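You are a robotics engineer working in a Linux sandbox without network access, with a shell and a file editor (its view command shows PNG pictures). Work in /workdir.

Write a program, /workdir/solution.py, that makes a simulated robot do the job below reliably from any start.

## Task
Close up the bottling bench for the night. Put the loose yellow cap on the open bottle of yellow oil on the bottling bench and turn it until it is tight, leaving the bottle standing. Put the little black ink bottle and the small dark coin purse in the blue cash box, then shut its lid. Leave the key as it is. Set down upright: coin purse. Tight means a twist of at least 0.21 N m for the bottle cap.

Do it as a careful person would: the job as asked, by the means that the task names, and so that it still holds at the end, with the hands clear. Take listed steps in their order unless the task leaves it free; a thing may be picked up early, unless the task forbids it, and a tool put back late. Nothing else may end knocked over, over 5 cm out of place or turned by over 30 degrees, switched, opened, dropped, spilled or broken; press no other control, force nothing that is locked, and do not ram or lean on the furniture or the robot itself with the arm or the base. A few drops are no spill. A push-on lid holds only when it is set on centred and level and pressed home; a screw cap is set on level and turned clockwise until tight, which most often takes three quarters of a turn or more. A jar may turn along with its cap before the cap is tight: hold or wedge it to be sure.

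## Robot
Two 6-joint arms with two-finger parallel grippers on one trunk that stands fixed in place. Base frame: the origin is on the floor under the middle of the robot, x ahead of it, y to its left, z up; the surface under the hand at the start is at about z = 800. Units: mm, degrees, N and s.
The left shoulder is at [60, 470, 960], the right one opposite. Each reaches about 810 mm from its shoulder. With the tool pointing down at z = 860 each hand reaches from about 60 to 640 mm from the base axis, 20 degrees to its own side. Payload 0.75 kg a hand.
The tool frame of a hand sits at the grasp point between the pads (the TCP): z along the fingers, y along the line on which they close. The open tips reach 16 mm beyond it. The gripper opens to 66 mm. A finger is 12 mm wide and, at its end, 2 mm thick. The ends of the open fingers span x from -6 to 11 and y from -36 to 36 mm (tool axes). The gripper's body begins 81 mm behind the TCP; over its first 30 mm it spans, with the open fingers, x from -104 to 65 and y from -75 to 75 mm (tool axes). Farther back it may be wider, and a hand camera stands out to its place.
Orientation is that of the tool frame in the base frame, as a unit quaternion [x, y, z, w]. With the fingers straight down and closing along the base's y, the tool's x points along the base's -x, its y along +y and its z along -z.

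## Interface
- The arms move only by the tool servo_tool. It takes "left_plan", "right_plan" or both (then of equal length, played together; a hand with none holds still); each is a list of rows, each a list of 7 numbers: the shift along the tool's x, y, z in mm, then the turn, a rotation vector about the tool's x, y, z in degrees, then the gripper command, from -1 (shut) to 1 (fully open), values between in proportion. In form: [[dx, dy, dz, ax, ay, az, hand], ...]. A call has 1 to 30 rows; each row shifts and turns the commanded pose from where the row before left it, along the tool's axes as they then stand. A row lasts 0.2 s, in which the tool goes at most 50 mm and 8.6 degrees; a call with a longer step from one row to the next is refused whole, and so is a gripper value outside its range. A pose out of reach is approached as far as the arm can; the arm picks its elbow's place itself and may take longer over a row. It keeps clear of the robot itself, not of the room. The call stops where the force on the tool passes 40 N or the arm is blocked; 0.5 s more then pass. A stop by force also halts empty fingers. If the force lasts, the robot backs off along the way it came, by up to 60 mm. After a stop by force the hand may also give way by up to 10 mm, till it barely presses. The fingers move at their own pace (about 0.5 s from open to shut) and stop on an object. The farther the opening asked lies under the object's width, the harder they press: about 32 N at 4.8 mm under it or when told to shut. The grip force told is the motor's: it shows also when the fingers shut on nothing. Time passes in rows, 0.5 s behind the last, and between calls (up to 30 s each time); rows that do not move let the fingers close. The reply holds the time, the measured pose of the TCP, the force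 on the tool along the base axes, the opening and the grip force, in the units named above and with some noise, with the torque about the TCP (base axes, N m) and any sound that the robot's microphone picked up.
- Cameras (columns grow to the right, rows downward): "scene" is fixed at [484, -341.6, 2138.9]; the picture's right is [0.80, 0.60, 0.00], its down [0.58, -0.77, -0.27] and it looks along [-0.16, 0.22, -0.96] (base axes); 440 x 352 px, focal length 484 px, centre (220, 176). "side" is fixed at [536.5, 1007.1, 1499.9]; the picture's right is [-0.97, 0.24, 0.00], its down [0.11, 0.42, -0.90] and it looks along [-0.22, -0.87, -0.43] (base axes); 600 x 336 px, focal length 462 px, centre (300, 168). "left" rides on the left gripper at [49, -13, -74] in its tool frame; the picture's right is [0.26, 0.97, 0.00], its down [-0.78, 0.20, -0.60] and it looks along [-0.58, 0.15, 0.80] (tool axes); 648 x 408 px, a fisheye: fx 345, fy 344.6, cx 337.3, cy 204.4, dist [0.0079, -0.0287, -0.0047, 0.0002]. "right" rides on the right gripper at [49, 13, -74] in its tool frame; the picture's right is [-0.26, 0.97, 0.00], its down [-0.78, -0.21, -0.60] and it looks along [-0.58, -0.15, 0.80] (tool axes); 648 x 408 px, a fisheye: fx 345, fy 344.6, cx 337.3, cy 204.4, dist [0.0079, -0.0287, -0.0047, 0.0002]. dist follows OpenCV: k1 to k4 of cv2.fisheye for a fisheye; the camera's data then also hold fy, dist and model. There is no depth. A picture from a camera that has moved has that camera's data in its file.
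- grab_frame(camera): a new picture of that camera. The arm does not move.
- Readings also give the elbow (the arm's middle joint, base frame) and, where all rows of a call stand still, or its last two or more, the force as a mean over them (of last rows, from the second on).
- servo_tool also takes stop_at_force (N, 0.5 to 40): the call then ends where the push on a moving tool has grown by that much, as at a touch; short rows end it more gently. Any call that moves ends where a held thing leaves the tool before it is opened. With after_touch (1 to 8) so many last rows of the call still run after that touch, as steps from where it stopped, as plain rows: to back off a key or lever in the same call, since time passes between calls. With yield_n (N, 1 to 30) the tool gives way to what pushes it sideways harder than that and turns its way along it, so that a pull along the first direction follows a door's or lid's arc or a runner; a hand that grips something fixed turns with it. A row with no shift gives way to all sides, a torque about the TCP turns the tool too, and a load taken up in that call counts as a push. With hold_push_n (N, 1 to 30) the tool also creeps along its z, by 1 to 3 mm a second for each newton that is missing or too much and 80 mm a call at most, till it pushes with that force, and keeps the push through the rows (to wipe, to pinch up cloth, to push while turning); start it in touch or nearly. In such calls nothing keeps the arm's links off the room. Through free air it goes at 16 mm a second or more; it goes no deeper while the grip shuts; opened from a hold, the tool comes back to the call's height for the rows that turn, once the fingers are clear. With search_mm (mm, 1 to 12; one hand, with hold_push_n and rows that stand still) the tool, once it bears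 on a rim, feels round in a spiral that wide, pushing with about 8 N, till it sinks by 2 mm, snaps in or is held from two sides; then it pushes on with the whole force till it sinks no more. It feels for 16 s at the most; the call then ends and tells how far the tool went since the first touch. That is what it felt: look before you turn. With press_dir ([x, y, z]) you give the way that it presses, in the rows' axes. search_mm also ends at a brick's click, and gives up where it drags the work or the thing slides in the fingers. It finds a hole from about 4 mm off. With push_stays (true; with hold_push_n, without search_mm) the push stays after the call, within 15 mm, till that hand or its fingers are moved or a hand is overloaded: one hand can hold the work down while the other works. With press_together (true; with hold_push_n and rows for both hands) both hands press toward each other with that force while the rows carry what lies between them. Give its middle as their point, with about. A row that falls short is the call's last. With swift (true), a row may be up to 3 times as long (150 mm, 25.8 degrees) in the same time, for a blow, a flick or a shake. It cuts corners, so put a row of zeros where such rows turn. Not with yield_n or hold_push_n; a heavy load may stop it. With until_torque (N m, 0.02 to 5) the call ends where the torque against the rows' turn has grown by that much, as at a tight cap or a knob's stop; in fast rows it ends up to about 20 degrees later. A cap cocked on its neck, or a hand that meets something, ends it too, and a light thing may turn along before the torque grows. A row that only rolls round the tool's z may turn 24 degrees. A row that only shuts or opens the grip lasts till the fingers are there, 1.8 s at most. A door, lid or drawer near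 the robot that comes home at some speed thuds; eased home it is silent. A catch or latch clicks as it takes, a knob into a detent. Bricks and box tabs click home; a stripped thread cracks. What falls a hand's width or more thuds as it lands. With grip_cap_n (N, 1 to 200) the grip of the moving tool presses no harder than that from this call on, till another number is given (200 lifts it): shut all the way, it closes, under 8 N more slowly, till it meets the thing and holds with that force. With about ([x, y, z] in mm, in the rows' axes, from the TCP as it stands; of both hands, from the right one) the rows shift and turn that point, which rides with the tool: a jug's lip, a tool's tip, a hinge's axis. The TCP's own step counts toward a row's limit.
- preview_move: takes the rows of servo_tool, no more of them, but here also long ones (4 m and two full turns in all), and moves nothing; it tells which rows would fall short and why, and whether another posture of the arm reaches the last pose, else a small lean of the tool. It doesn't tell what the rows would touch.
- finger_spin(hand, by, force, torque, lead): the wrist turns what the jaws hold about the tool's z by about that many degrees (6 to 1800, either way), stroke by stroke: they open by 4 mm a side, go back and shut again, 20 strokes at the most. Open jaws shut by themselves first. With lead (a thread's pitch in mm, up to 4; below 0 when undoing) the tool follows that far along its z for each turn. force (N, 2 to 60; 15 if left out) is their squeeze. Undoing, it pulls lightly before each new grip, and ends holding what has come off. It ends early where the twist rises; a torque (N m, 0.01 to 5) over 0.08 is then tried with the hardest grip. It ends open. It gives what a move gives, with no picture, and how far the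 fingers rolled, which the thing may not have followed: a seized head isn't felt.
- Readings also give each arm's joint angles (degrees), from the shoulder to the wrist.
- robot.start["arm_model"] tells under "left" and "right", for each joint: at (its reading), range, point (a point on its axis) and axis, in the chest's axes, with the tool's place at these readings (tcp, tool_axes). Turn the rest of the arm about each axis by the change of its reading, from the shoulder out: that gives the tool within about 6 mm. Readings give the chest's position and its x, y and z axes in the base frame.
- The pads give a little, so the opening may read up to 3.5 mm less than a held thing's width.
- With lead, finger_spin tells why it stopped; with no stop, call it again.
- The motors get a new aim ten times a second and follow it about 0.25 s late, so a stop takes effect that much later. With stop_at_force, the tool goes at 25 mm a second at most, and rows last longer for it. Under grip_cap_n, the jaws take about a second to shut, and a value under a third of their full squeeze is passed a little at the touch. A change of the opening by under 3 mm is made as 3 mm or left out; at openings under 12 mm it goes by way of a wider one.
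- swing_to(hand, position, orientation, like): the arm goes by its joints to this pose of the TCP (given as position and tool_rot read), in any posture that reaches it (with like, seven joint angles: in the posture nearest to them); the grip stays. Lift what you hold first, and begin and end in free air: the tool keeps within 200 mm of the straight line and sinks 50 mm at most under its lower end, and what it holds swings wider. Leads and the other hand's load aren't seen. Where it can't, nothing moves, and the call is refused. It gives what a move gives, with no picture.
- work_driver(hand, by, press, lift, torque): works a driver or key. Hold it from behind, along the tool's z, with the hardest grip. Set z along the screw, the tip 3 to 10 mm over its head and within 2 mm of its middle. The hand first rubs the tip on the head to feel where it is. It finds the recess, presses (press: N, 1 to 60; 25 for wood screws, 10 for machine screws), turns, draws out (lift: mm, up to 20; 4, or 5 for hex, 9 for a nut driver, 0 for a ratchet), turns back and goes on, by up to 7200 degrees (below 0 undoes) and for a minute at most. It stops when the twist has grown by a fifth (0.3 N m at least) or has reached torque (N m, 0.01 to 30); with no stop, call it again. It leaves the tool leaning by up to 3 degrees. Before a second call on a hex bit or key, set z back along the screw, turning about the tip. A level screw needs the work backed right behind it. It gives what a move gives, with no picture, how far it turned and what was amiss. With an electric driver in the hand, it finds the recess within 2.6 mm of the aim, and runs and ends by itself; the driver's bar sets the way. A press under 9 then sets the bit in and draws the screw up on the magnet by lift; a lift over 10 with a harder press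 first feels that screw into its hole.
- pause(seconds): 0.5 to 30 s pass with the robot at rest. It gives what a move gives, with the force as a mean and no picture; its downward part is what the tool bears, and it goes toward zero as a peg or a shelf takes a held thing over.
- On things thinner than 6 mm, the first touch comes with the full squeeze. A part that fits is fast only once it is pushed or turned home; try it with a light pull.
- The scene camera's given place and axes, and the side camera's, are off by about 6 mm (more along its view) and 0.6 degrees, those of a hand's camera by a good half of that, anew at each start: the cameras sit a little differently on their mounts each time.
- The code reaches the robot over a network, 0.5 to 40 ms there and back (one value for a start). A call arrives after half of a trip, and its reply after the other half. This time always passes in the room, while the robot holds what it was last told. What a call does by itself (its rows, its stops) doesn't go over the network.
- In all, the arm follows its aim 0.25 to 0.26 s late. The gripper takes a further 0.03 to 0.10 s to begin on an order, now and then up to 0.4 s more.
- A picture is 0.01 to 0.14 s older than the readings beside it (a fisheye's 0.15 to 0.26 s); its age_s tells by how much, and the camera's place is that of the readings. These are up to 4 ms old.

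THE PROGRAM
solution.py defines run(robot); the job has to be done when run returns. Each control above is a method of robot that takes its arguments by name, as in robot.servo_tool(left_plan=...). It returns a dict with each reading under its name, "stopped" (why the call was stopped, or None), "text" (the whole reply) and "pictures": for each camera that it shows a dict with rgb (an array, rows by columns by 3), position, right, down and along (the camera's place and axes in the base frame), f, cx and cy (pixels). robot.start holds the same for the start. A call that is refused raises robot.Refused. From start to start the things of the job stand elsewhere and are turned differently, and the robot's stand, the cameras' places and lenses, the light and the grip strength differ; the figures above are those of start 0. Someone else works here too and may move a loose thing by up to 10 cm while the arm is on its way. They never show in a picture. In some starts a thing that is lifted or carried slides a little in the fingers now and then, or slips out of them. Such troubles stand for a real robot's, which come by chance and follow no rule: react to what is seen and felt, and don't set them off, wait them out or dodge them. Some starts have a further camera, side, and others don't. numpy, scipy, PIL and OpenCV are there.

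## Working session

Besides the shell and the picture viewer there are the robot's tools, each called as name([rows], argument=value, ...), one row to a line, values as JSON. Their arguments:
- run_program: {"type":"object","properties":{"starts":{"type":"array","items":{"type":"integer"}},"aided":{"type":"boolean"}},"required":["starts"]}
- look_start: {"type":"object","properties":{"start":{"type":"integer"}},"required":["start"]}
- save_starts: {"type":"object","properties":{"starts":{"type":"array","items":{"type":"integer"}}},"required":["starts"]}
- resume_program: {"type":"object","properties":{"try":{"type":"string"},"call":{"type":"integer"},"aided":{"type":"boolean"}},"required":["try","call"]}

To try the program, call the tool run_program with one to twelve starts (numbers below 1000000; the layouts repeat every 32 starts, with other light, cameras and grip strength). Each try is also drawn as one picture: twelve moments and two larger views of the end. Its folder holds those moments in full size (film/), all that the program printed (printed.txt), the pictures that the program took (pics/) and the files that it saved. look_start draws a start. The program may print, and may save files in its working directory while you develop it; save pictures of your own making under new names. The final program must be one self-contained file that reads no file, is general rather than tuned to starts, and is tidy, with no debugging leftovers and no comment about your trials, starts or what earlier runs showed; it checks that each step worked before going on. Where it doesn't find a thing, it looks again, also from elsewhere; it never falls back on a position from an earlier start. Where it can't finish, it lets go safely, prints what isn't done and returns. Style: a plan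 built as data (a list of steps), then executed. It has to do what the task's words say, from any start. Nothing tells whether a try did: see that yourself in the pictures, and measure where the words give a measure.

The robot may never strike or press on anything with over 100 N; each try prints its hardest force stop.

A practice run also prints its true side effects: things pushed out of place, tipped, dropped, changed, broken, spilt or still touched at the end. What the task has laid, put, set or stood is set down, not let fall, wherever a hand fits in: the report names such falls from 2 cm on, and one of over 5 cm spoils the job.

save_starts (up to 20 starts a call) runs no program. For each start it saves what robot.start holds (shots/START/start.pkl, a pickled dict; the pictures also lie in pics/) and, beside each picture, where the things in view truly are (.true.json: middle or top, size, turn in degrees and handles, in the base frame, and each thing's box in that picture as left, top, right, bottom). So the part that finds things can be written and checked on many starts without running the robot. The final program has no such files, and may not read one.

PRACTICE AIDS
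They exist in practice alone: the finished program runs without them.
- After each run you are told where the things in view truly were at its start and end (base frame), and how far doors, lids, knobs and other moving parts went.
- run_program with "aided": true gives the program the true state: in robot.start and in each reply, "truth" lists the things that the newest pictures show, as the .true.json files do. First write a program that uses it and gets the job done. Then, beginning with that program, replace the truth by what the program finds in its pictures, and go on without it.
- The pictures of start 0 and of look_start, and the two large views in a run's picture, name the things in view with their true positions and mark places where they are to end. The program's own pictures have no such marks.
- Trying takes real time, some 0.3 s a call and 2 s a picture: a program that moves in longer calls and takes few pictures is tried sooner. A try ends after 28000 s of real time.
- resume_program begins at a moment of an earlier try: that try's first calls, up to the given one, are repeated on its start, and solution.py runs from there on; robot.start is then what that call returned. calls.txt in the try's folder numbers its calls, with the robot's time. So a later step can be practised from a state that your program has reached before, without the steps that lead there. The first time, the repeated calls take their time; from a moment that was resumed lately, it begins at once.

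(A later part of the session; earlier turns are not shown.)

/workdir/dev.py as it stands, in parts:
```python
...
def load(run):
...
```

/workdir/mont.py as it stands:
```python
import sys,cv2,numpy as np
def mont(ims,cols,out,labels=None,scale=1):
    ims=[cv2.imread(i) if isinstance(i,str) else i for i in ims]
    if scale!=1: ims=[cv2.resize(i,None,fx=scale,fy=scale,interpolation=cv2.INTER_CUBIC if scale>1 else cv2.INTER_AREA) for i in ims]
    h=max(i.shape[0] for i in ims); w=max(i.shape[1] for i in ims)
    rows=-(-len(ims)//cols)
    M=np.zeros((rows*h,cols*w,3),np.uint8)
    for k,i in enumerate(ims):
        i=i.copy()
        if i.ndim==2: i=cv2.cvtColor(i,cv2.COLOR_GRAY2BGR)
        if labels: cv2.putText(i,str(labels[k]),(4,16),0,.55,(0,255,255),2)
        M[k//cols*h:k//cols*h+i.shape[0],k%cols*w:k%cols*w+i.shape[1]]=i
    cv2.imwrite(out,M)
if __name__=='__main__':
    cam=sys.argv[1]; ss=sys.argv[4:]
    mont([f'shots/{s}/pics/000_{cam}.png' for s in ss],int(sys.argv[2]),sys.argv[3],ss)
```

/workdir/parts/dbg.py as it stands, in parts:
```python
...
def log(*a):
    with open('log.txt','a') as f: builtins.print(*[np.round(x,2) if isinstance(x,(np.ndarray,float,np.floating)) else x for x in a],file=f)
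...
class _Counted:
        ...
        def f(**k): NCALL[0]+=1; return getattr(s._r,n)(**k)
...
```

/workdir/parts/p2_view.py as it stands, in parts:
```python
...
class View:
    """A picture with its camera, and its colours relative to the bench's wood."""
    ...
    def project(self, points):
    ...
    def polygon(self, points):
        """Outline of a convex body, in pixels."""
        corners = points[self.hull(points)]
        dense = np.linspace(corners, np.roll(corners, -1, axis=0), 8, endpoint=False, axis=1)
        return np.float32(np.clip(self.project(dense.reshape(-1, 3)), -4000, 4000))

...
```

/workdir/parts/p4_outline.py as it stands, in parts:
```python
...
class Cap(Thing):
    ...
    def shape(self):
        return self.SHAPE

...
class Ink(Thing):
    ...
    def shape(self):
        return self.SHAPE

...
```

```bash
cd /workdir; cat > lg.sh <<'E'
#!/bin/sh
# calls a..b of a run
awk -v a=$2 -v b=$3 '/^[0-9]+ [lr] /{n=$1} n>=a && n<=b' /workdir/runs/$1/log.txt | grep -vE "${4:-^zzz}" | sed -E 's/ Tz [-0-9.]+//; s/J6 [-0-9]* //; s/^([0-9]+ [lr]) [a-z_]+\//\1 /; s/  +/ /g; s/\[ /[/g' | cut -c1-170
E
chmod +x lg.sh; ./lg.sh 022_start7 112 145 'glide'; grep opt runs/022_start7/log.txt | head -5
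```

```text
 opt look into the bottle [-90.84] [40.]
113 r sweep [430.5 -302. 945.1] lag [0 0 -7] F [14 5 0] w 29.5 cap[430 -298 935 -93 14]
114 r sweep [479.6 -305.7 1033.2] lag [-3 1 0] F [-15 -3 -6] w 29.5 cap[479 -302 1022 -93 11]
115 r sweep [481.4 -261. 1081.6] lag [0 -3 -1] F [-19 -8 -11] w 29.5 cap[480 -258 1071 -92 5]
116 r settle [480.7 -259.3 1085.4] lag [0 -2 -2] F [-16 -7 -10] w 29.5 cap[479 -256 1075 -91 5]
 neck 22 [493.38 -226.35 1020. ] d [0.5 3.6 0. ] 6.1 cam [0.66 -3.75 144.85]
 fit 23 carry/measure_load bottle cap [480.7 -254.4 1068.8] d [0.1 -0.4 0.5] yaw 0 tilt 4.8 state 0.0 sup 1.0
 held [2.25 0.08 9.85] [7.45 -0.08 -56.81]
 opt put the bottle cap down [-0.21] [14. 23.]
119 r sweep [494.7 -230. 1097.2] lag [1 -2 0] F [-23 -12 -14] w 29.5 cap[494 -227 1087 -91 1]
 fit 24 seat_cap/measure_load bottle cap [492.8 -228.3 1075.8] d [-1.9 -4.1 -4.8] yaw 0 tilt 17.2 state 0.0 sup 0.91
 held [-2.45 -1.72 14.11] [-9.27 -0.31 -56.54]
127 r lower [495. -220. 1057.2] lag [0 1 1] F [8 5 7] w 29.5 cap[494 -220 1046 -91 17]
128 r lower [495.1 -220.4 1057.1] lag [1 3 -4] F [10 7 7] w 29.5 
129 r lower [496.4 -222.5 1047.3] lag [3 3 -15] F [26 18 10] w 29.5 cap[495 -222 1036 -91 17]
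130 r lower [495.6 -222. 1050.8] lag [3 2 -18] F [1 0 -6] w 29.5 cap[494 -222 1040 -91 17]
131 r lower [495. -222.5 1053.3] lag [3 1 -16] F [27 18 11] w 29.5 cap[494 -222 1042 -91 17]
132 r lower [496.2 -221.2 1050.3] lag [4 2 -15] F [27 18 10] w 29.5 cap[495 -221 1039 -91 16]
133 r lower [494.8 -221.9 1049.1] lag [4 2 -15] F [26 17 10] w 29.5 cap[494 -222 1038 -91 17]
134 r lower [495.7 -221.7 1048.6] lag [4 2 -13] F [22 14 9] w 29.5 cap[495 -221 1038 -91 17]
135 r lower [495.1 -222.2 1043.6] lag [4 1 -15] F [28 17 10] w 29.5 cap[494 -222 1033 -91 17]
136 r lower [494.7 -222. 1043.6] lag [3 1 -16] F [27 17 10] w 29.5 cap[493 -222 1033 -91 17]
137 r lower [494.8 -221.9 1043.5] lag [2 0 -9] F [-2 -2 -3] w 29.5 cap[494 -222 1033 -91 17]
138 r lower [494.3 -221.4 1045.6] lag [1 0 -2] F [-3 -3 0] w 29.5 cap[493 -221 1035 -91 16]
139 r lower [495. -220.8 1041.9] lag [1 1 1] F [9 6 7] w 29.5 cap[494 -221 1031 -91 16]
140 r lower [495.2 -221.7 1041.1] lag [1 1 4] F [11 8 13] w 29.5 cap[494 -222 1030 -91 16]
141 r lower [493.8 -222. 1040.8] lag [-1 1 8] F [-19 -12 -4] w 29.5 cap[492 -222 1030 -91 16]
142 r lower [494.7 -222. 1040.6] lag [-2 0 19] F [3 3 20] w 29.5 oil[493 -228 912 83 0] cap[493 -222 1030 -91 16]
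143 r lower [495.3 -221.7 1040.5] lag [-2 0 25] F [7 6 30] w 29.5 cap[493 -221 1030 -91 16]
144 r lower [494.5 -222.1 1040.8] lag [0 1 4] F [-13 -8 -2] w 29.5 cap[493 -222 1030 -91 17]
145 r grip [494.2 -221.9 1038.8] lag [0 1 2] F [-24 -14 -11] w 44.4 oil[492 -228 912 83 0] cap[550 -221 820 127 125] heard: thud
  opt take the oil bottle [ 152.38   -1.19    0.    218.    487.14 -221.23  101.28] [37. 22. 24. 33. 32. 36. 50. 21.]
  opt put the oil bottle down [ 488.57 -224.62  -15.08] [38. 22. 23. 36. 36. 39.]
  opt take the bottle cap [-116.13   -7.44    0.      8.5     0.46] [14. 25. 21. 21.]
  opt look into the bottle [-90.84] [40.]
  opt put the bottle cap down [-0.21] [14. 23.]
```

```bash
cd /workdir; cat >> dev.py <<'E'
def data(run):
    D=pickle.load(open(f'/workdir/runs/{run}/data.pkl','rb'))
    def view(n):
        d=D['views'][n]; v=View(dict(position=d['place'],right=d['axes'][:,0],down=d['axes'][:,1],along=d['axes'][:,2],f=1,cx=0,cy=0,rgb=d['rgb']))
        v.__dict__.update({k:x for k,x in d.items() if k!='rgb'}); v.chain=None if d['joints'] is None else True; return v
    D['view']=view; return D
def crop(v,parts,size=240,scale=2,col=(0,255,0),centre=None):
    im=cv2.resize(np.uint8(v.rgb[...,::-1]),None,fx=scale,fy=scale,interpolation=cv2.INTER_CUBIC)
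    for p in parts: cv2.polylines(im,[np.int32(((v.polygon(p)+.5)*scale-.5)*16)],True,col,1,cv2.LINE_AA,4)
    if not size: return im
    c=np.int32(np.clip(v.project(np.vstack(parts).mean(0) if centre is None else centre),size//2,np.array(v.rgb.shape[1::-1])-size//2)*scale); h=int(size*scale)//2
    return im[c[1]-h:c[1]+h,c[0]-h:c[0]+h]
E
cat > sf.py <<'E'
from dev import *
# sf.py size scale cols run:n,n ...
size,scale,cols=int(sys.argv[1]),float(sys.argv[2]),int(sys.argv[3]); ims=[]; lab=[]
for a in sys.argv[4:]:
    r,ns=a.split(':'); D=data(r)
    for n in map(int,ns.split(',')):
        P=[p for f in D['fits'] if f[0]==n for p in f[2]]; ims.append(crop(D['view'](n),P,size if P else 0,scale)); lab.append(f'{r[4:]}:{n}')
mont(ims,cols,'v/a.png',lab)
E
grep -E "^  fit" runs/022_start5/log.txt | head -1; grep -E "^  fit.*(ink|purse)" runs/022_start6/log.txt | cut -c1-140; python3 sf.py 0 1 2 022_start7:23,24 022_start5:17 022_start7:18
```

```text
  fit 17 confirm/refine oil bottle [ 569.9 -211.4  800. ] d [-10.4  -2.4  10. ] yaw 0 tilt 0.0 state 166.9 sup 0.9
  fit 27 confirm/refine ink bottle [549.1 178.2 800. ] d [-0.2 -0.2  0. ] yaw 0 tilt 0.0 state 0.0 sup 0.92
  fit 28 confirm/refine ink bottle [549.3 178.7 800. ] d [-0.   0.3  0. ] yaw 0 tilt 0.0 state 0.0 sup 0.97
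  fit 29 carry/measure_load ink bottle [550.2 177.6 847.1] d [ 0.1 -0.9 -0.6] yaw 0 tilt 1.0 state 0.0 sup 0.95
  fit 30 move/measure_load ink bottle [411.   10.4 843.9] d [-6.6 -0.2  0.6] yaw 73 tilt 10.8 state 0.0 sup 0.8
  fit 31 confirm/refine ink bottle [427.9   8.  804. ] d [8.7 1.2 0. ] yaw 72 tilt 0.0 state 0.0 sup 0.69
  fit 49 confirm/refine coin purse [372.1 118.7 800. ] d [ 0.8 -0.2  0. ] yaw 7 tilt 0.0 state 0.0 sup 0.85
  fit 50 confirm/refine coin purse [372.1 119.4 800. ] d [0.8 0.5 0. ] yaw 7 tilt 0.0 state 0.0 sup 0.88
  fit 51 carry/measure_load coin purse [379.2 121.8 842.6] d [ 2.1  1.4 -4.7] yaw 6 tilt 9.3 state 0.0 sup 0.78
  fit 52 move/measure_load coin purse [430.9  10.9 850.5] d [ 0.2  0.3 -0.8] yaw -162 tilt 0.5 state 0.0 sup 0.94
  fit 70 carry/measure_load coin purse [ 259.8  499.  1099.2] d [ 2.4 -0.9 -5. ] yaw -3 tilt 29.7 state 0.0 sup 0.54
  fit 71 move/measure_load coin purse [431.6  -0.5 849.6] d [-0.1  0.1 -0.1] yaw 175 tilt 2.1 state 0.0 sup 0.71
  fit 72 confirm/refine coin purse [430.9  -4.1 804. ] d [ 0.8 -3.   0. ] yaw 176 tilt 0.0 state 0.0 sup 1.0
```

View /workdir/v/a.png

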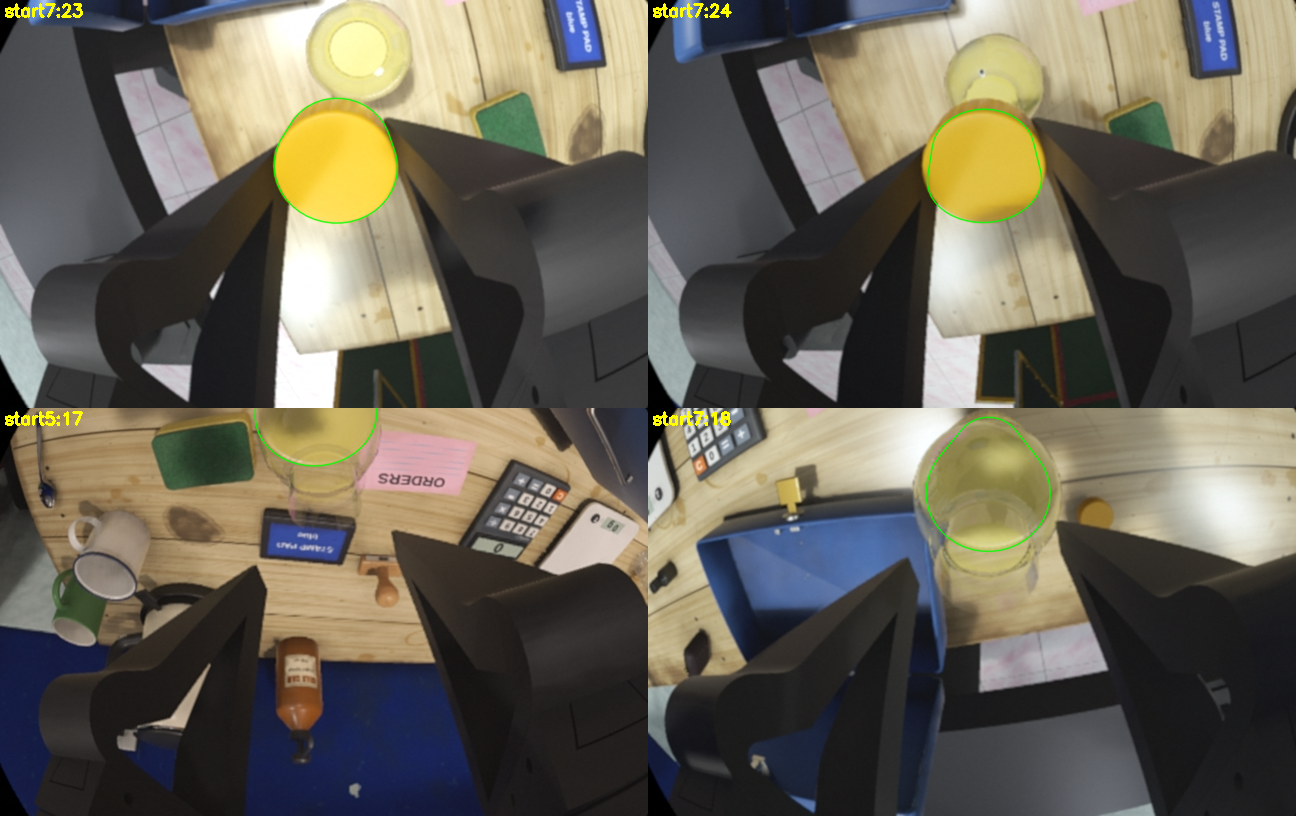

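```bash
cd /workdir && wc -l parts/p*.py && cat parts/p0_head.py parts/p1_kin.py parts/p2_view.py parts/p3_map.py
```

```text
  102 parts/p0_head.py
   91 parts/p1_kin.py
  145 parts/p2_view.py
  182 parts/p3_map.py
  342 parts/p4_outline.py
   93 parts/p4a.py
  232 parts/p5_arm.py
   39 parts/p5x.py
  470 parts/p6_job.py
   41 parts/p7_plan.py
 1737 total
"""Close up the bottling bench: cap the oil bottle, stow the ink and the purse, shut the cash box.

Units are mm, degrees, N and N m, in the robot's base frame. The arms' readings are a few mm and
degrees off, so each arm first calibrates itself on the bench's wood grain. Things are then found by
fitting their outlines, moves are checked against a model of the bench, and every step is verified.
"""
import contextlib
import copy
import functools
import itertools
from collections import namedtuple

import cv2
import numpy as np
from scipy.optimize import differential_evolution
from scipy.spatial.transform import Rotation

BENCH_Z = 800.0
UP = np.array([0.0, 0.0, 1.0])


class Failed(Exception):
    """A step did not work; the message says what was seen or felt."""


# ---------------------------------------------------------------- geometry

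def rot(vector):
    """Rotation matrix of a rotation vector."""
    return cv2.Rodrigues(np.radians(np.asarray(vector, float)))[0]


def rotvec(matrix):
    return Rotation.from_matrix(matrix).as_rotvec(degrees=True)


def norm(vectors):
    return np.linalg.norm(vectors, axis=-1)


def wrap(angle, period=360.0):
    return (angle + period / 2) % period - period / 2


def bearing(vector):
    return np.degrees(np.arctan2(vector[1], vector[0]))


def towards(angle):
    """Level unit vector with this bearing."""
    return np.array([np.cos(np.radians(angle)), np.sin(np.radians(angle)), 0.0])


def tilt(matrix):
    """Angle between a frame's z and the vertical."""
    return np.degrees(np.arccos(np.clip(matrix[2, 2], -1, 1)))


def lattice(xs, ys, zs):
    return np.stack(np.meshgrid(xs, ys, zs, indexing="ij"), -1).reshape(-1, 3).astype(float)


def blur(image, sigma):
    return cv2.GaussianBlur(image, (0, 0), sigma)


class Pose(namedtuple("Pose", "place axes")):
    """A frame: its origin, and its axes as columns."""

    def __matmul__(self, inner):
        return Pose(self.outward(inner.place), self.axes @ inner.axes)

    def inverse(self):
        return Pose(-self.place @ self.axes, self.axes.T)

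    def outward(self, points):
        return self.place + np.asarray(points, float) @ self.axes.T

    def inward(self, points):
        return (points - self.place) @ self.axes

    def shifted(self, by):
        return Pose(self.place + by, self.axes)

    def turned(self, vector, pivot):
        return Pose(pivot + rot(vector) @ (self.place - pivot), rot(vector) @ self.axes)

    def toward(self, other, share):
        return Pose(self.place + share * (other.place - self.place),
                    self.axes @ rot(share * rotvec(self.axes.T @ other.axes)))


def standing(x, y, z=BENCH_Z, yaw=0.0):
    return Pose(np.array([x, y, z], float), rot(UP * yaw))


def hand_pose(point, yaw, lean=0.0, anchor=(0, 0, 0)):
    """The tool with its anchor at this point, fingers down, camera facing yaw; lean tips the fingers that way."""
    axes = rot(UP * yaw) @ np.diag([-1.0, 1.0, -1.0]) @ rot([0, -lean, 0])
    return Pose(point - axes @ np.array(anchor, float), axes)


# ---------------------------------------------------------------- kinematics

class Chain:
    """One arm's kinematics, and the errors that part its readings from the truth."""

    JOINTS = [0, 1, 3, 4, 5, 6]
    # Errors: six joint offsets, sag of shoulder and elbow, shift of the base, shift and turn of the camera.
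    OFFSET, SAG, BASE, MOUNT = slice(0, 6), slice(6, 8), slice(8, 11), slice(11, 17)
    SPREAD = np.array([1.5, 1.0, 1.5, 4.0, 3.0, 3.0, 0.5, 0.7, 3.0, 3.0, 3.0, 3.0, 3.0, 3.0, 0.4, 0.4, 0.4])

    def __init__(self, start, side):
        model = start["arm_model"][side]
        chest, axes = np.array(start["chest position"]), np.array(start["chest axes"])
        self.limits = np.array(model["range"])[self.JOINTS]
        self.points = chest + np.array(model["point"])[self.JOINTS] @ axes
        self.axes = np.array(model["axis"])[self.JOINTS] @ axes
        self.tcp = chest + np.array(model["tcp"]) @ axes
        self.tool = rot(rotvec((np.array(model["tool_axes"]) @ axes).T))
        self.tcp, self.tool, self.axes, self.points = self.forward(-np.array(model["at"])[self.JOINTS])
        self.shoulder = self.points[1]
        upper, fore = self.points[2] - self.points[1], self.points[4] - self.points[2]
        self.lengths = norm(upper), norm(fore), norm(self.tcp - self.points[4])
        self.pitches = np.arctan2(upper[0], upper[2]), np.arctan2(fore[0], fore[2])
        self.signs = np.sign(self.axes[range(6), [2, 1, 1, 2, 1, 2]])
        self.error = np.zeros(len(self.SPREAD))

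    def forward(self, joints):
        """Tool position and axes, and each joint's axis and point."""
        turn, shift, axes, points = np.eye(3), np.zeros(3), [], []
        for axis, point, angle in zip(self.axes, self.points, joints):
            axes.append(turn @ axis)
            points.append(turn @ point + shift)
            step = rot(axes[-1] * angle)
            turn, shift = step @ turn, step @ (shift - points[-1]) + points[-1]
        return turn @ self.tcp + shift, turn @ self.tool, np.array(axes), np.array(points)

    def inverse(self, position, axes):
        """Elbow-up joint angles, and the reach left over (negative if out of reach)."""
        upper, fore, hand = self.lengths
        wrist = position - hand * axes[:, 2] - self.shoulder
        spare = upper + fore - norm(wrist)
        span = np.clip(norm(wrist), 50.0, upper + fore - 0.01)
        heading, pitch = np.arctan2(wrist[1], wrist[0]), np.arctan2(norm(wrist[:2]), wrist[2])
        rise = pitch - np.arccos((upper ** 2 + span ** 2 - fore ** 2) / (2 * upper * span))
        fall = pitch + np.arccos((fore ** 2 + span ** 2 - upper ** 2) / (2 * fore * span))
        forearm = rot([0, 0, np.degrees(heading)]) @ rot([0, np.degrees(fall - self.pitches[1]), 0])
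        rest = forearm.T @ axes @ self.tool.T
        joints = [heading, rise - self.pitches[0], fall - self.pitches[1] - rise + self.pitches[0],
                  np.arctan2(rest[1, 2], rest[0, 2]), np.arccos(np.clip(rest[2, 2], -1, 1)),
                  np.arctan2(rest[2, 1], -rest[2, 0])]
        return np.degrees(joints) * self.signs, spare

    def loads(self, joints):
        """Measures of the arm's own weight about the shoulder and the elbow."""
        points = self.forward(joints)[3]
        out = norm(points[:, :2] - self.shoulder[:2]) / 1000
        out[2] *= np.sign((points[2] - self.shoulder)[:2] @ (points[4] - self.shoulder)[:2])
        weights = np.array([1.0, 1.0, 1.0, 1.5])
        return np.array([weights @ out[2:], weights @ (out[2:] - out[2])])

    def softness(self, joints):
        """How far each motor's aim has to lead its joint to bear the arm's weight, and to overcome its friction."""
        load = self.loads(joints)[0]
        return np.array([0, 0.64 * (1 - load), -0.1, 0, 0, 0]), np.array([0.15, 0.65 + 0.26 * load, 0.3, 0.05, 0.17, 0.12])

    def offsets(self, joints):
        offsets = self.error[self.OFFSET].copy()
        offsets[1:3] += self.error[self.SAG] * self.loads(joints)
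        return offsets

    def true_tool(self, joints):
        """Where the tool is when the motors read these angles."""
        position, axes = self.forward(joints + self.offsets(joints))[:2]
        return Pose(position + self.error[self.BASE], axes)

    def motor_angles(self, position, axes):
        """What the motors read when the tool truly is at this pose."""
        joints = self.inverse(position - self.error[self.BASE], axes)[0]
        return joints - self.offsets(joints)

    def camera(self, view):
        """Modelled place and axes of the hand's camera, and their derivative by the errors."""
        position, tool, axes, points = self.forward(view.joints + self.offsets(view.joints))
        mount = self.error[self.MOUNT]
        place = position + tool @ (view.mount[0] + mount[:3])
        by_joint = np.vstack([np.radians(np.cross(axes, place - points)).T, axes.T])
        slope = np.hstack([by_joint, by_joint[:, 1:3] * self.loads(view.joints), np.eye(6, 3),
                           np.kron(np.eye(2), tool)])
        return place + self.error[self.BASE], tool @ rot(mount[3:]) @ view.mount[1], slope


# ---------------------------------------------------------------- pictures

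# One finger in the tool frame, y counted from its pad: the three edges that the camera sees against
# the room, and two convex parts that hold all of it.
FINGER_EDGES = [((8.45, 4.2, 14.3), (13.8, 15.1, -11.7), 10), ((0.6, 0.0, 16.3), (6.0, 0.0, 16.3), 5),
                ((-14.45, 3.6, -19.7), (-2.1, 0.15, 14.3), 10)]
FINGER_PARTS = [np.vstack([lattice([-2, 8.5], [-0.3, 4], [16.6]), lattice([-21, 19], [3, 25], [-36])]),
                np.vstack([lattice([-17, 17], [2, 22], [-24]), lattice([-24, 24], [2, 36], [-42, -66])])]


class View:
    """A picture with its camera, and its colours relative to the bench's wood."""

    def __init__(self, picture):
        self.place = np.array(picture["position"], float)
        self.axes = rot(rotvec(np.column_stack([picture["right"], picture["down"], picture["along"]])))
        self.focal = np.array([picture["f"], picture.get("fy", picture["f"])])
        self.centre = np.array([picture["cx"], picture["cy"]])
        self.fisheye = np.r_[1.0, picture["dist"]] if picture.get("model") == "fisheye" else None
        self.rgb = np.asarray(picture["rgb"], np.float32)
        self.free = np.ones(self.rgb.shape[:2], np.uint8)
        self.chain = self.joints = self.mount = self.opening = None
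        self.texture = self.covered = self.flattened_at = None

        level = np.log(blur(self.rgb, 0.7) + 6)
        tones = np.dstack([level[..., 0] - level[..., 1], level[..., 2] - level[..., 1], level[..., 1]])
        woody = (abs(tones[..., 0] - 0.16) < 0.19) & (abs(tones[..., 1] + 0.31) < 0.19) & (tones[..., 2] > 4.4)
        wood = np.median(tones[woody], axis=0) if woody.mean() > 0.02 else np.float32([0.1, -0.26, 5.2])
        self.red, self.blue, self.bright = np.moveaxis(tones - wood, 2, 0)
        self.cold = level[..., 2] - level[..., 0]

    def ride_on(self, chain, read, opening):
        """Note the hand that carries the camera, from its pose as read."""
        self.chain, self.joints, self.opening = chain, chain.inverse(*read)[0], opening
        self.mount = read.inverse() @ Pose(self.place, self.axes)
        self.follow_hand()

    def follow_hand(self):
        """Put the camera where the arm's model has it, and mask the fingers."""
        self.place, self.axes, _ = self.chain.camera(self)
        self.free, tool = np.ones_like(self.free), self.chain.true_tool(self.joints)
        self.free = self.without([tool.outward((part + [0, self.opening / 2, 0]) * [1, side, 1])
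                                  for part in FINGER_PARTS for side in (-1, 1)]).free

    def project(self, points):
        seen = (points - self.place) @ self.axes
        if self.fisheye is None:
            return seen[..., :2] / np.maximum(seen[..., 2:], 1.0) * self.focal + self.centre
        radius = np.hypot(seen[..., 0], seen[..., 1]) + 1e-9
        angle = np.minimum(np.arctan2(radius, seen[..., 2]), 1.45)
        bent = angle * np.polyval(self.fisheye[::-1], angle * angle)
        return seen[..., :2] * (bent / radius)[..., None] * self.focal + self.centre

    def hull(self, points):
        """Indices, in order, of the points that outline a convex body."""
        rays = points - self.place
        ahead = rays.mean(0) / norm(rays.mean(0))
        right = np.cross(self.axes[:, 1], ahead)
        flat = rays @ np.column_stack([right, np.cross(ahead, right)]) / np.maximum(rays @ ahead, 1.0)[:, None]
        return cv2.convexHull(np.float32(flat * 1000), returnPoints=False).ravel()

    def polygon(self, points):
        """Outline of a convex body, in pixels."""
        corners = points[self.hull(points)]
        dense = np.linspace(corners, np.roll(corners, -1, axis=0), 8, endpoint=False, axis=1)
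        return np.float32(np.clip(self.project(dense.reshape(-1, 3)), -4000, 4000))

    def silhouette(self, parts):
        mask = np.zeros_like(self.free)
        for part in parts:
            cv2.fillPoly(mask, [np.int32(self.polygon(part) * 16)], 1, shift=4)
        return mask

    def without(self, parts):
        """A copy that leaves out the pixels behind these convex parts, with a margin."""
        view = copy.copy(self)
        margin = np.ones((5, 5) if self.chain is None else (9, 9), np.uint8)
        view.free = self.free * (1 - cv2.dilate(self.silhouette(parts), margin))
        return view

    def is_free(self, pixels):
        return cv2.remap(self.free, np.float32(pixels)[None], None, cv2.INTER_NEAREST)[0] > 0

    def sample(self, image, points):
        """An image's values at rows of points in the room."""
        return cv2.remap(np.float32(image), np.float32(self.project(points)), None, cv2.INTER_LINEAR)


def find_edges(image, pixels, normals, reach):
    """Along each normal, the offset and size of the image's steepest rise."""
    steps = np.arange(-reach - 1.5, reach + 1.6, 0.5)
    spots = np.float32(pixels[:, None] + normals[:, None] * steps[:, None])
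    values = cv2.remap(image, spots, None, cv2.INTER_LINEAR, borderMode=cv2.BORDER_REPLICATE)
    rise = cv2.GaussianBlur(values[:, 4:] - values[:, :-4], (5, 1), 1)
    best = rise[:, 1:-1].argmax(1) + 1
    before, peak, after = (rise[np.arange(len(best)), best + k] for k in (-1, 0, 1))
    fine = np.clip((before - after) / np.minimum(2 * (before - 2 * peak + after), -1e-9), -1, 1)
    return steps[2:-2][best] + 0.5 * fine, peak


def edge_normals(view, points, tangents):
    """Pixels of outline points, and the outline's outward normals there."""
    pixels = view.project(points)
    along = view.project(points + 0.1 * tangents / norm(tangents)[:, None]) - pixels
    return pixels, along[:, ::-1] * [1, -1] / (norm(along)[:, None] + 1e-12)


def robust_fit(misfit, values, spread, scale, rounds=3):
    """Gauss-Newton on a misfit in pixels, with outliers played down and the values held near zero."""
    for _ in range(rounds):
        errors = misfit(values)
        slope = np.array([misfit(values + step) - errors for step in np.eye(len(values)) * 0.01]).T / 0.01
        weights = 1 / (1 + (errors / scale) ** 2) ** 2 / (0.25 + 0.1 * scale ** 2)
        certainty = slope.T @ (slope * weights[:, None])
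        values = values - np.linalg.solve(certainty + np.diag(spread ** -2.0),
                                          slope.T @ (errors * weights) + values / spread ** 2)
    return values, certainty


def fit_mount(views):
    """Shift and turn of a hand's camera on its mount, from the open fingers' edges, with their certainty."""
    view = views[0]
    saved = view.place, view.axes
    image = np.mean([each.rgb.max(2) for each in views], axis=0, dtype=np.float32)
    points, tangents = [], []
    for (first, last, count), side in itertools.product(FINGER_EDGES, (-1, 1)):
        points += list((np.linspace(first, last, count) + [0, view.opening / 2, 0]) * [1, side, 1])
        tangents += [np.subtract(last, first) * [side, 1, side]] * count
    points, tangents = np.array(points), np.array(tangents)

    def seen_with(mount):
        view.place, view.axes = view.mount[0] + mount[:3], rot(mount[3:]) @ view.mount[1]
        return view.project(points)

    mount = np.zeros(6)
    for reach in (30, 20, 10, 5, 3):
        seen_with(mount)
        pixels, normals = edge_normals(view, points, tangents)
        found = pixels + normals * find_edges(image, pixels, normals, reach)[0][:, None]
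        mount, certainty = robust_fit(lambda guess: ((seen_with(guess) - found) * normals).sum(1), mount,
                                      Chain.SPREAD[Chain.MOUNT], reach / 2)
    view.place, view.axes = saved
    return mount, np.linalg.inv(np.linalg.inv(certainty + 1e-4 * np.eye(6)) + np.diag([0.15] * 3 + [0.01] * 3))


# ---------------------------------------------------------------- self-calibration

Link = namedtuple("Link", "first second rays_first rays_second weights")


class BenchMap:
    """Ties pictures together by the bench's wood, and solves for the cameras and the arms' errors."""

    CELL = 1.5
    VIEW_SPREAD = np.array([0.6, 0.6, 0.6, 0.1, 0.1, 0.1])
    SCENE_SPREAD = np.array([5.0, 5.0, 9.0, 0.45, 0.45, 0.45])

    def __init__(self, scene, chains):
        xs, ys = np.arange(200, 950, self.CELL), np.arange(-750, 750, self.CELL)
        self.grid = np.float32(np.dstack([*np.meshgrid(xs, ys, indexing="ij"), np.full((len(xs), len(ys)), BENCH_Z)]))
        self.scene, self.scene_given = scene, (scene.place, scene.axes)
        self.chains, self.mounts = chains, {}
        self.views, self.links = [scene], []
        self.flatten(scene)

    def wood(self, view):
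        mask = ((abs(view.red) < 0.13) & (abs(view.blue + 0.12) < 0.3) & (view.blue + 3 * view.red > -0.2)
                & (view.bright > -0.85))
        mask = cv2.morphologyEx(np.uint8(mask), cv2.MORPH_CLOSE, np.ones((5, 5), np.uint8))
        return cv2.morphologyEx(mask, cv2.MORPH_OPEN, np.ones((7, 7), np.uint8)) * view.free

    def pixels(self, view):
        """Where each cell of the bench lies in a picture."""
        coarse = cv2.resize(self.grid, None, fx=0.5, fy=0.5, interpolation=cv2.INTER_AREA)
        return cv2.resize(np.float32(view.project(coarse)), self.grid.shape[1::-1], interpolation=cv2.INTER_LINEAR)

    def flatten(self, view):
        """Draw the fine pattern of the wood from above, with the long grain toned down."""
        pixels, height = self.pixels(view), view.place[2] - BENCH_Z
        rim = np.ones((5, 5) if view.chain is None else (9, 9), np.uint8)
        mask = cv2.remap(cv2.erode(self.wood(view), rim, borderValue=0), pixels, None, cv2.INTER_NEAREST)
        mask = np.float32(mask * (norm(self.grid[..., :2] - np.float32(view.place[:2])) < 1.7 * height))
        grey = blur(np.log(view.rgb @ np.float32([0.25, 0.35, 0.4]) + 8), 0.35 * self.CELL * view.focal[0] / height)
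        grey = cv2.remap(grey, pixels, None, cv2.INTER_LINEAR)

        def smooth(image, across, along):
            both = cv2.GaussianBlur(np.dstack([image * mask, mask]), (0, 0), sigmaX=along, sigmaY=across)
            return both[..., 0] / (both[..., 1] + 1e-4)

        fine = np.tanh((smooth(grey, 0.9, 1.3) - smooth(grey, 3.5, 3.5)) / 0.05)
        view.texture = np.tanh(3 * (fine - 0.75 * smooth(fine, 0.1, 7.0))) * mask
        view.covered, view.flattened_at = mask, (view.place, view.axes)

    def match(self, first, second, reach, half):
        """Patches of wood that both pictures show, each weighted by how sharply it matches."""
        span = int(np.ceil(reach / self.CELL))
        edge, found = half + span, []
        shared = cv2.blur(first.covered * second.covered, (2 * half + 1, 2 * half + 1))
        for i, j in itertools.product(*(range(edge, size - edge, 20) for size in shared.shape)):
            if shared[i, j] < 0.5:
                continue
            inner = np.s_[i - half:i + half + 1, j - half:j + half + 1]
            patch, window = first.texture[inner], second.texture[i - edge:i + edge + 1, j - edge:j + edge + 1]
            energy = np.maximum(cv2.matchTemplate(window ** 2, first.covered[inner], cv2.TM_CCORR), 0)
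            score = cv2.matchTemplate(window, patch, cv2.TM_CCORR) / np.sqrt((energy + 1) * ((patch ** 2).sum() + 1))
            k, m = np.unravel_index(score.argmax(), score.shape)
            if score[k, m] < 0.4 or not (0 < k < 2 * span and 0 < m < 2 * span):
                continue
            top = np.float64(score[k - 1:k + 2, m - 1:m + 2])
            cross = (top[0, 2] + top[2, 0] - top[0, 0] - top[2, 2]) / 4
            bend = np.array([[2 * top[1, 1] - top[0, 1] - top[2, 1], cross],
                             [cross, 2 * top[1, 1] - top[1, 0] - top[1, 2]]])
            sharpness, directions = np.linalg.eigh(bend)
            if sharpness[0] < 0.004:
                continue
            fine = np.linalg.solve(bend, [top[2, 1] - top[0, 1], top[1, 2] - top[1, 0]]) / 2
            shift = np.r_[(np.array([k, m]) - span + np.clip(fine, -1, 1)) * self.CELL, 0]
            found.append(((self.grid[i, j] - first.flattened_at[0]) @ first.flattened_at[1],
                          (self.grid[i, j] + shift - second.flattened_at[0]) @ second.flattened_at[1],
                          (directions * np.sqrt(sharpness / 0.2)).T / (0.25 + 0.8 * (1 - top[1, 1]))))
        return [Link(first, second, *map(np.array, zip(*found)))] if len(found) >= 4 else []

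    @staticmethod
    def misfit(link):
        """Weighted gaps on the bench between a link's matched rays, and their derivative by the two poses."""
        spots, slopes = [], []
        for view, rays, sign in ((link.first, link.rays_first, 1), (link.second, link.rays_second, -1)):
            rays = rays @ view.axes.T
            rays = rays * (BENCH_Z - view.place[2]) / rays[:, 2:]
            by_shift = np.concatenate([np.tile(np.eye(2), (len(rays), 1, 1)), -rays[:, :2, None] / rays[:, 2:, None]], 2)
            spots.append((view.place + rays)[:, :2])
            slopes += [sign * by_shift, sign * np.radians(np.cross(rays[:, None], by_shift))]
        gaps, slope = spots[0] - spots[1], np.concatenate(slopes, 2)
        # Gaps count relative to the cameras' height, or shrinking the whole map would pass for a better fit.
        slope[:, :, [2, 8]] -= gaps[..., None] / (link.first.place[2] + link.second.place[2] - 2 * BENCH_Z)
        return (link.weights @ gaps[..., None])[..., 0], link.weights @ slope

    def adjust(self, views, chains, links, scales):
        """Move these views and arms' errors to fit the links; outliers are cut ever finer by the scales."""
        sizes = [6] * len(views) + [len(Chain.SPREAD)] * len(chains)
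        slots = dict(zip(views + chains, np.split(np.arange(sum(sizes)), np.cumsum(sizes))))
        for scale in scales:
            normal, pull = np.zeros((sum(sizes), sum(sizes))), np.zeros(sum(sizes))

            def add(errors, *blocks):
                blocks = [(slots[owner], slope) for owner, slope in blocks if owner in slots]
                index, slope = np.concatenate([b[0] for b in blocks]), np.hstack([b[1] for b in blocks])
                normal[np.ix_(index, index)] += slope.T @ slope
                pull[index] += slope.T @ errors

            for chain in chains:
                add(chain.error / Chain.SPREAD, (chain, np.diag(1 / Chain.SPREAD)))
                if chain in self.mounts:
                    mount, certainty = self.mounts[chain]
                    root = np.linalg.cholesky(certainty).T
                    add(root @ (chain.error[Chain.MOUNT] - mount), (chain, root @ np.eye(len(chain.error))[Chain.MOUNT]))
            for view in views:
                if view.chain is None:
                    (place, axes), slope, spread = self.scene_given, np.eye(6), self.SCENE_SPREAD
                else:
                    (place, axes, slope), spread = view.chain.camera(view), self.VIEW_SPREAD
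                add(np.r_[view.place - place, rotvec(view.axes @ axes.T)] / spread,
                    (view, np.diag(1 / spread)), (view.chain, -slope / spread[:, None]))
            for link in links:
                gaps, slope = self.misfit(link)
                trust = 1 / (1 + (gaps ** 2).sum(1) / scale ** 2)
                slope = (slope * trust[:, None, None]).reshape(-1, 12)
                add((gaps * trust[:, None]).ravel(), (link.first, slope[:, :6]), (link.second, slope[:, 6:]))
            step = -np.linalg.solve(normal, pull)
            for view in views:
                view.place, view.axes = view.place + step[slots[view][:3]], rot(step[slots[view][3:]]) @ view.axes
            for chain in chains:
                chain.error = chain.error + step[slots[chain]]

    def eye(self, chain):
        """Where an arm's camera sits in its tool frame."""
        return next(view for view in self.views if view.chain is chain).mount[0] + chain.error[Chain.MOUNT][:3]

    def bare_wood(self, vacated):
        """A function that tells how far a place lies within bare wood; the spot around one point counts as bare."""
        bare = (sum(view.covered for view in self.views) >= 3) | (norm(self.grid[..., :2] - vacated[:2]) < 45)
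        depths = cv2.distanceTransform(np.pad(np.uint8(bare)[1:-1, 1:-1], 1), cv2.DIST_L2, 5) * self.CELL
        return lambda place: depths[tuple(np.int32((place - self.grid[0, 0])[:2] / self.CELL))]

    def neighbours(self, view, count):
        others = [other for other in self.views if other is not view]
        return sorted(others, key=lambda other: -(other.covered[::4, ::4] * view.covered[::4, ::4]).sum())[:count]

    def agreement(self, links):
        """How many of the links' patches agree with the poses, and what share of all that is."""
        good = np.concatenate([norm(self.misfit(link)[0]) < 2.5 for link in links] + [[False]])
        return good.sum(), good.mean()

    def calibrate(self, views):
        """Take in one arm's pictures from a round over the bench; tells whether they agree."""
        chain, earlier = views[0].chain, self.links
        self.mounts[chain] = fit_mount(views)
        chain.error[Chain.MOUNT] = self.mounts[chain][0]
        for view in views:
            view.follow_hand()
        self.views += views
        for reach, half, scales in ((54, 26, (60, 40, 25, 15, 10, 6, 4)), (18, 20, (20, 12, 8, 5, 3, 2)),
                                    (6, 16, (5, 3, 2, 1.5)), (4.5, 16, (2, 1.5, 1.5))):
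            for view in [self.scene] + views:
                self.flatten(view)
            pairs = {frozenset((view, other)): (view, other)
                     for view in views for other in self.neighbours(view, 3) + [self.scene]}
            links = [link for pair in pairs.values() for link in self.match(*pair, reach, half)]
            self.links = earlier + links
            self.adjust(self.views, self.chains, self.links, scales)
        count, share = self.agreement(links)
        return count > 150 and share > 0.6 and (abs(chain.error) < 5 * Chain.SPREAD).all()

    def learn(self, view):
        """Tie one more picture to the wood, and refine its arm's errors with it."""
        self.flatten(view)
        links = [link for other in self.neighbours(view, 3) for link in self.match(view, other, 7.5, 16)]
        modelled = view.place, view.axes
        self.adjust([view], [], links, (8, 4, 2, 1.5))
        count, share = self.agreement(links)
        if count < 20 or share < 0.5:
            view.place, view.axes = modelled
        elif len(self.views) < 40:
            self.views, self.links = self.views + [view], self.links + links
            self.adjust(self.views, self.chains, self.links, (1.5, 1.5))
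```

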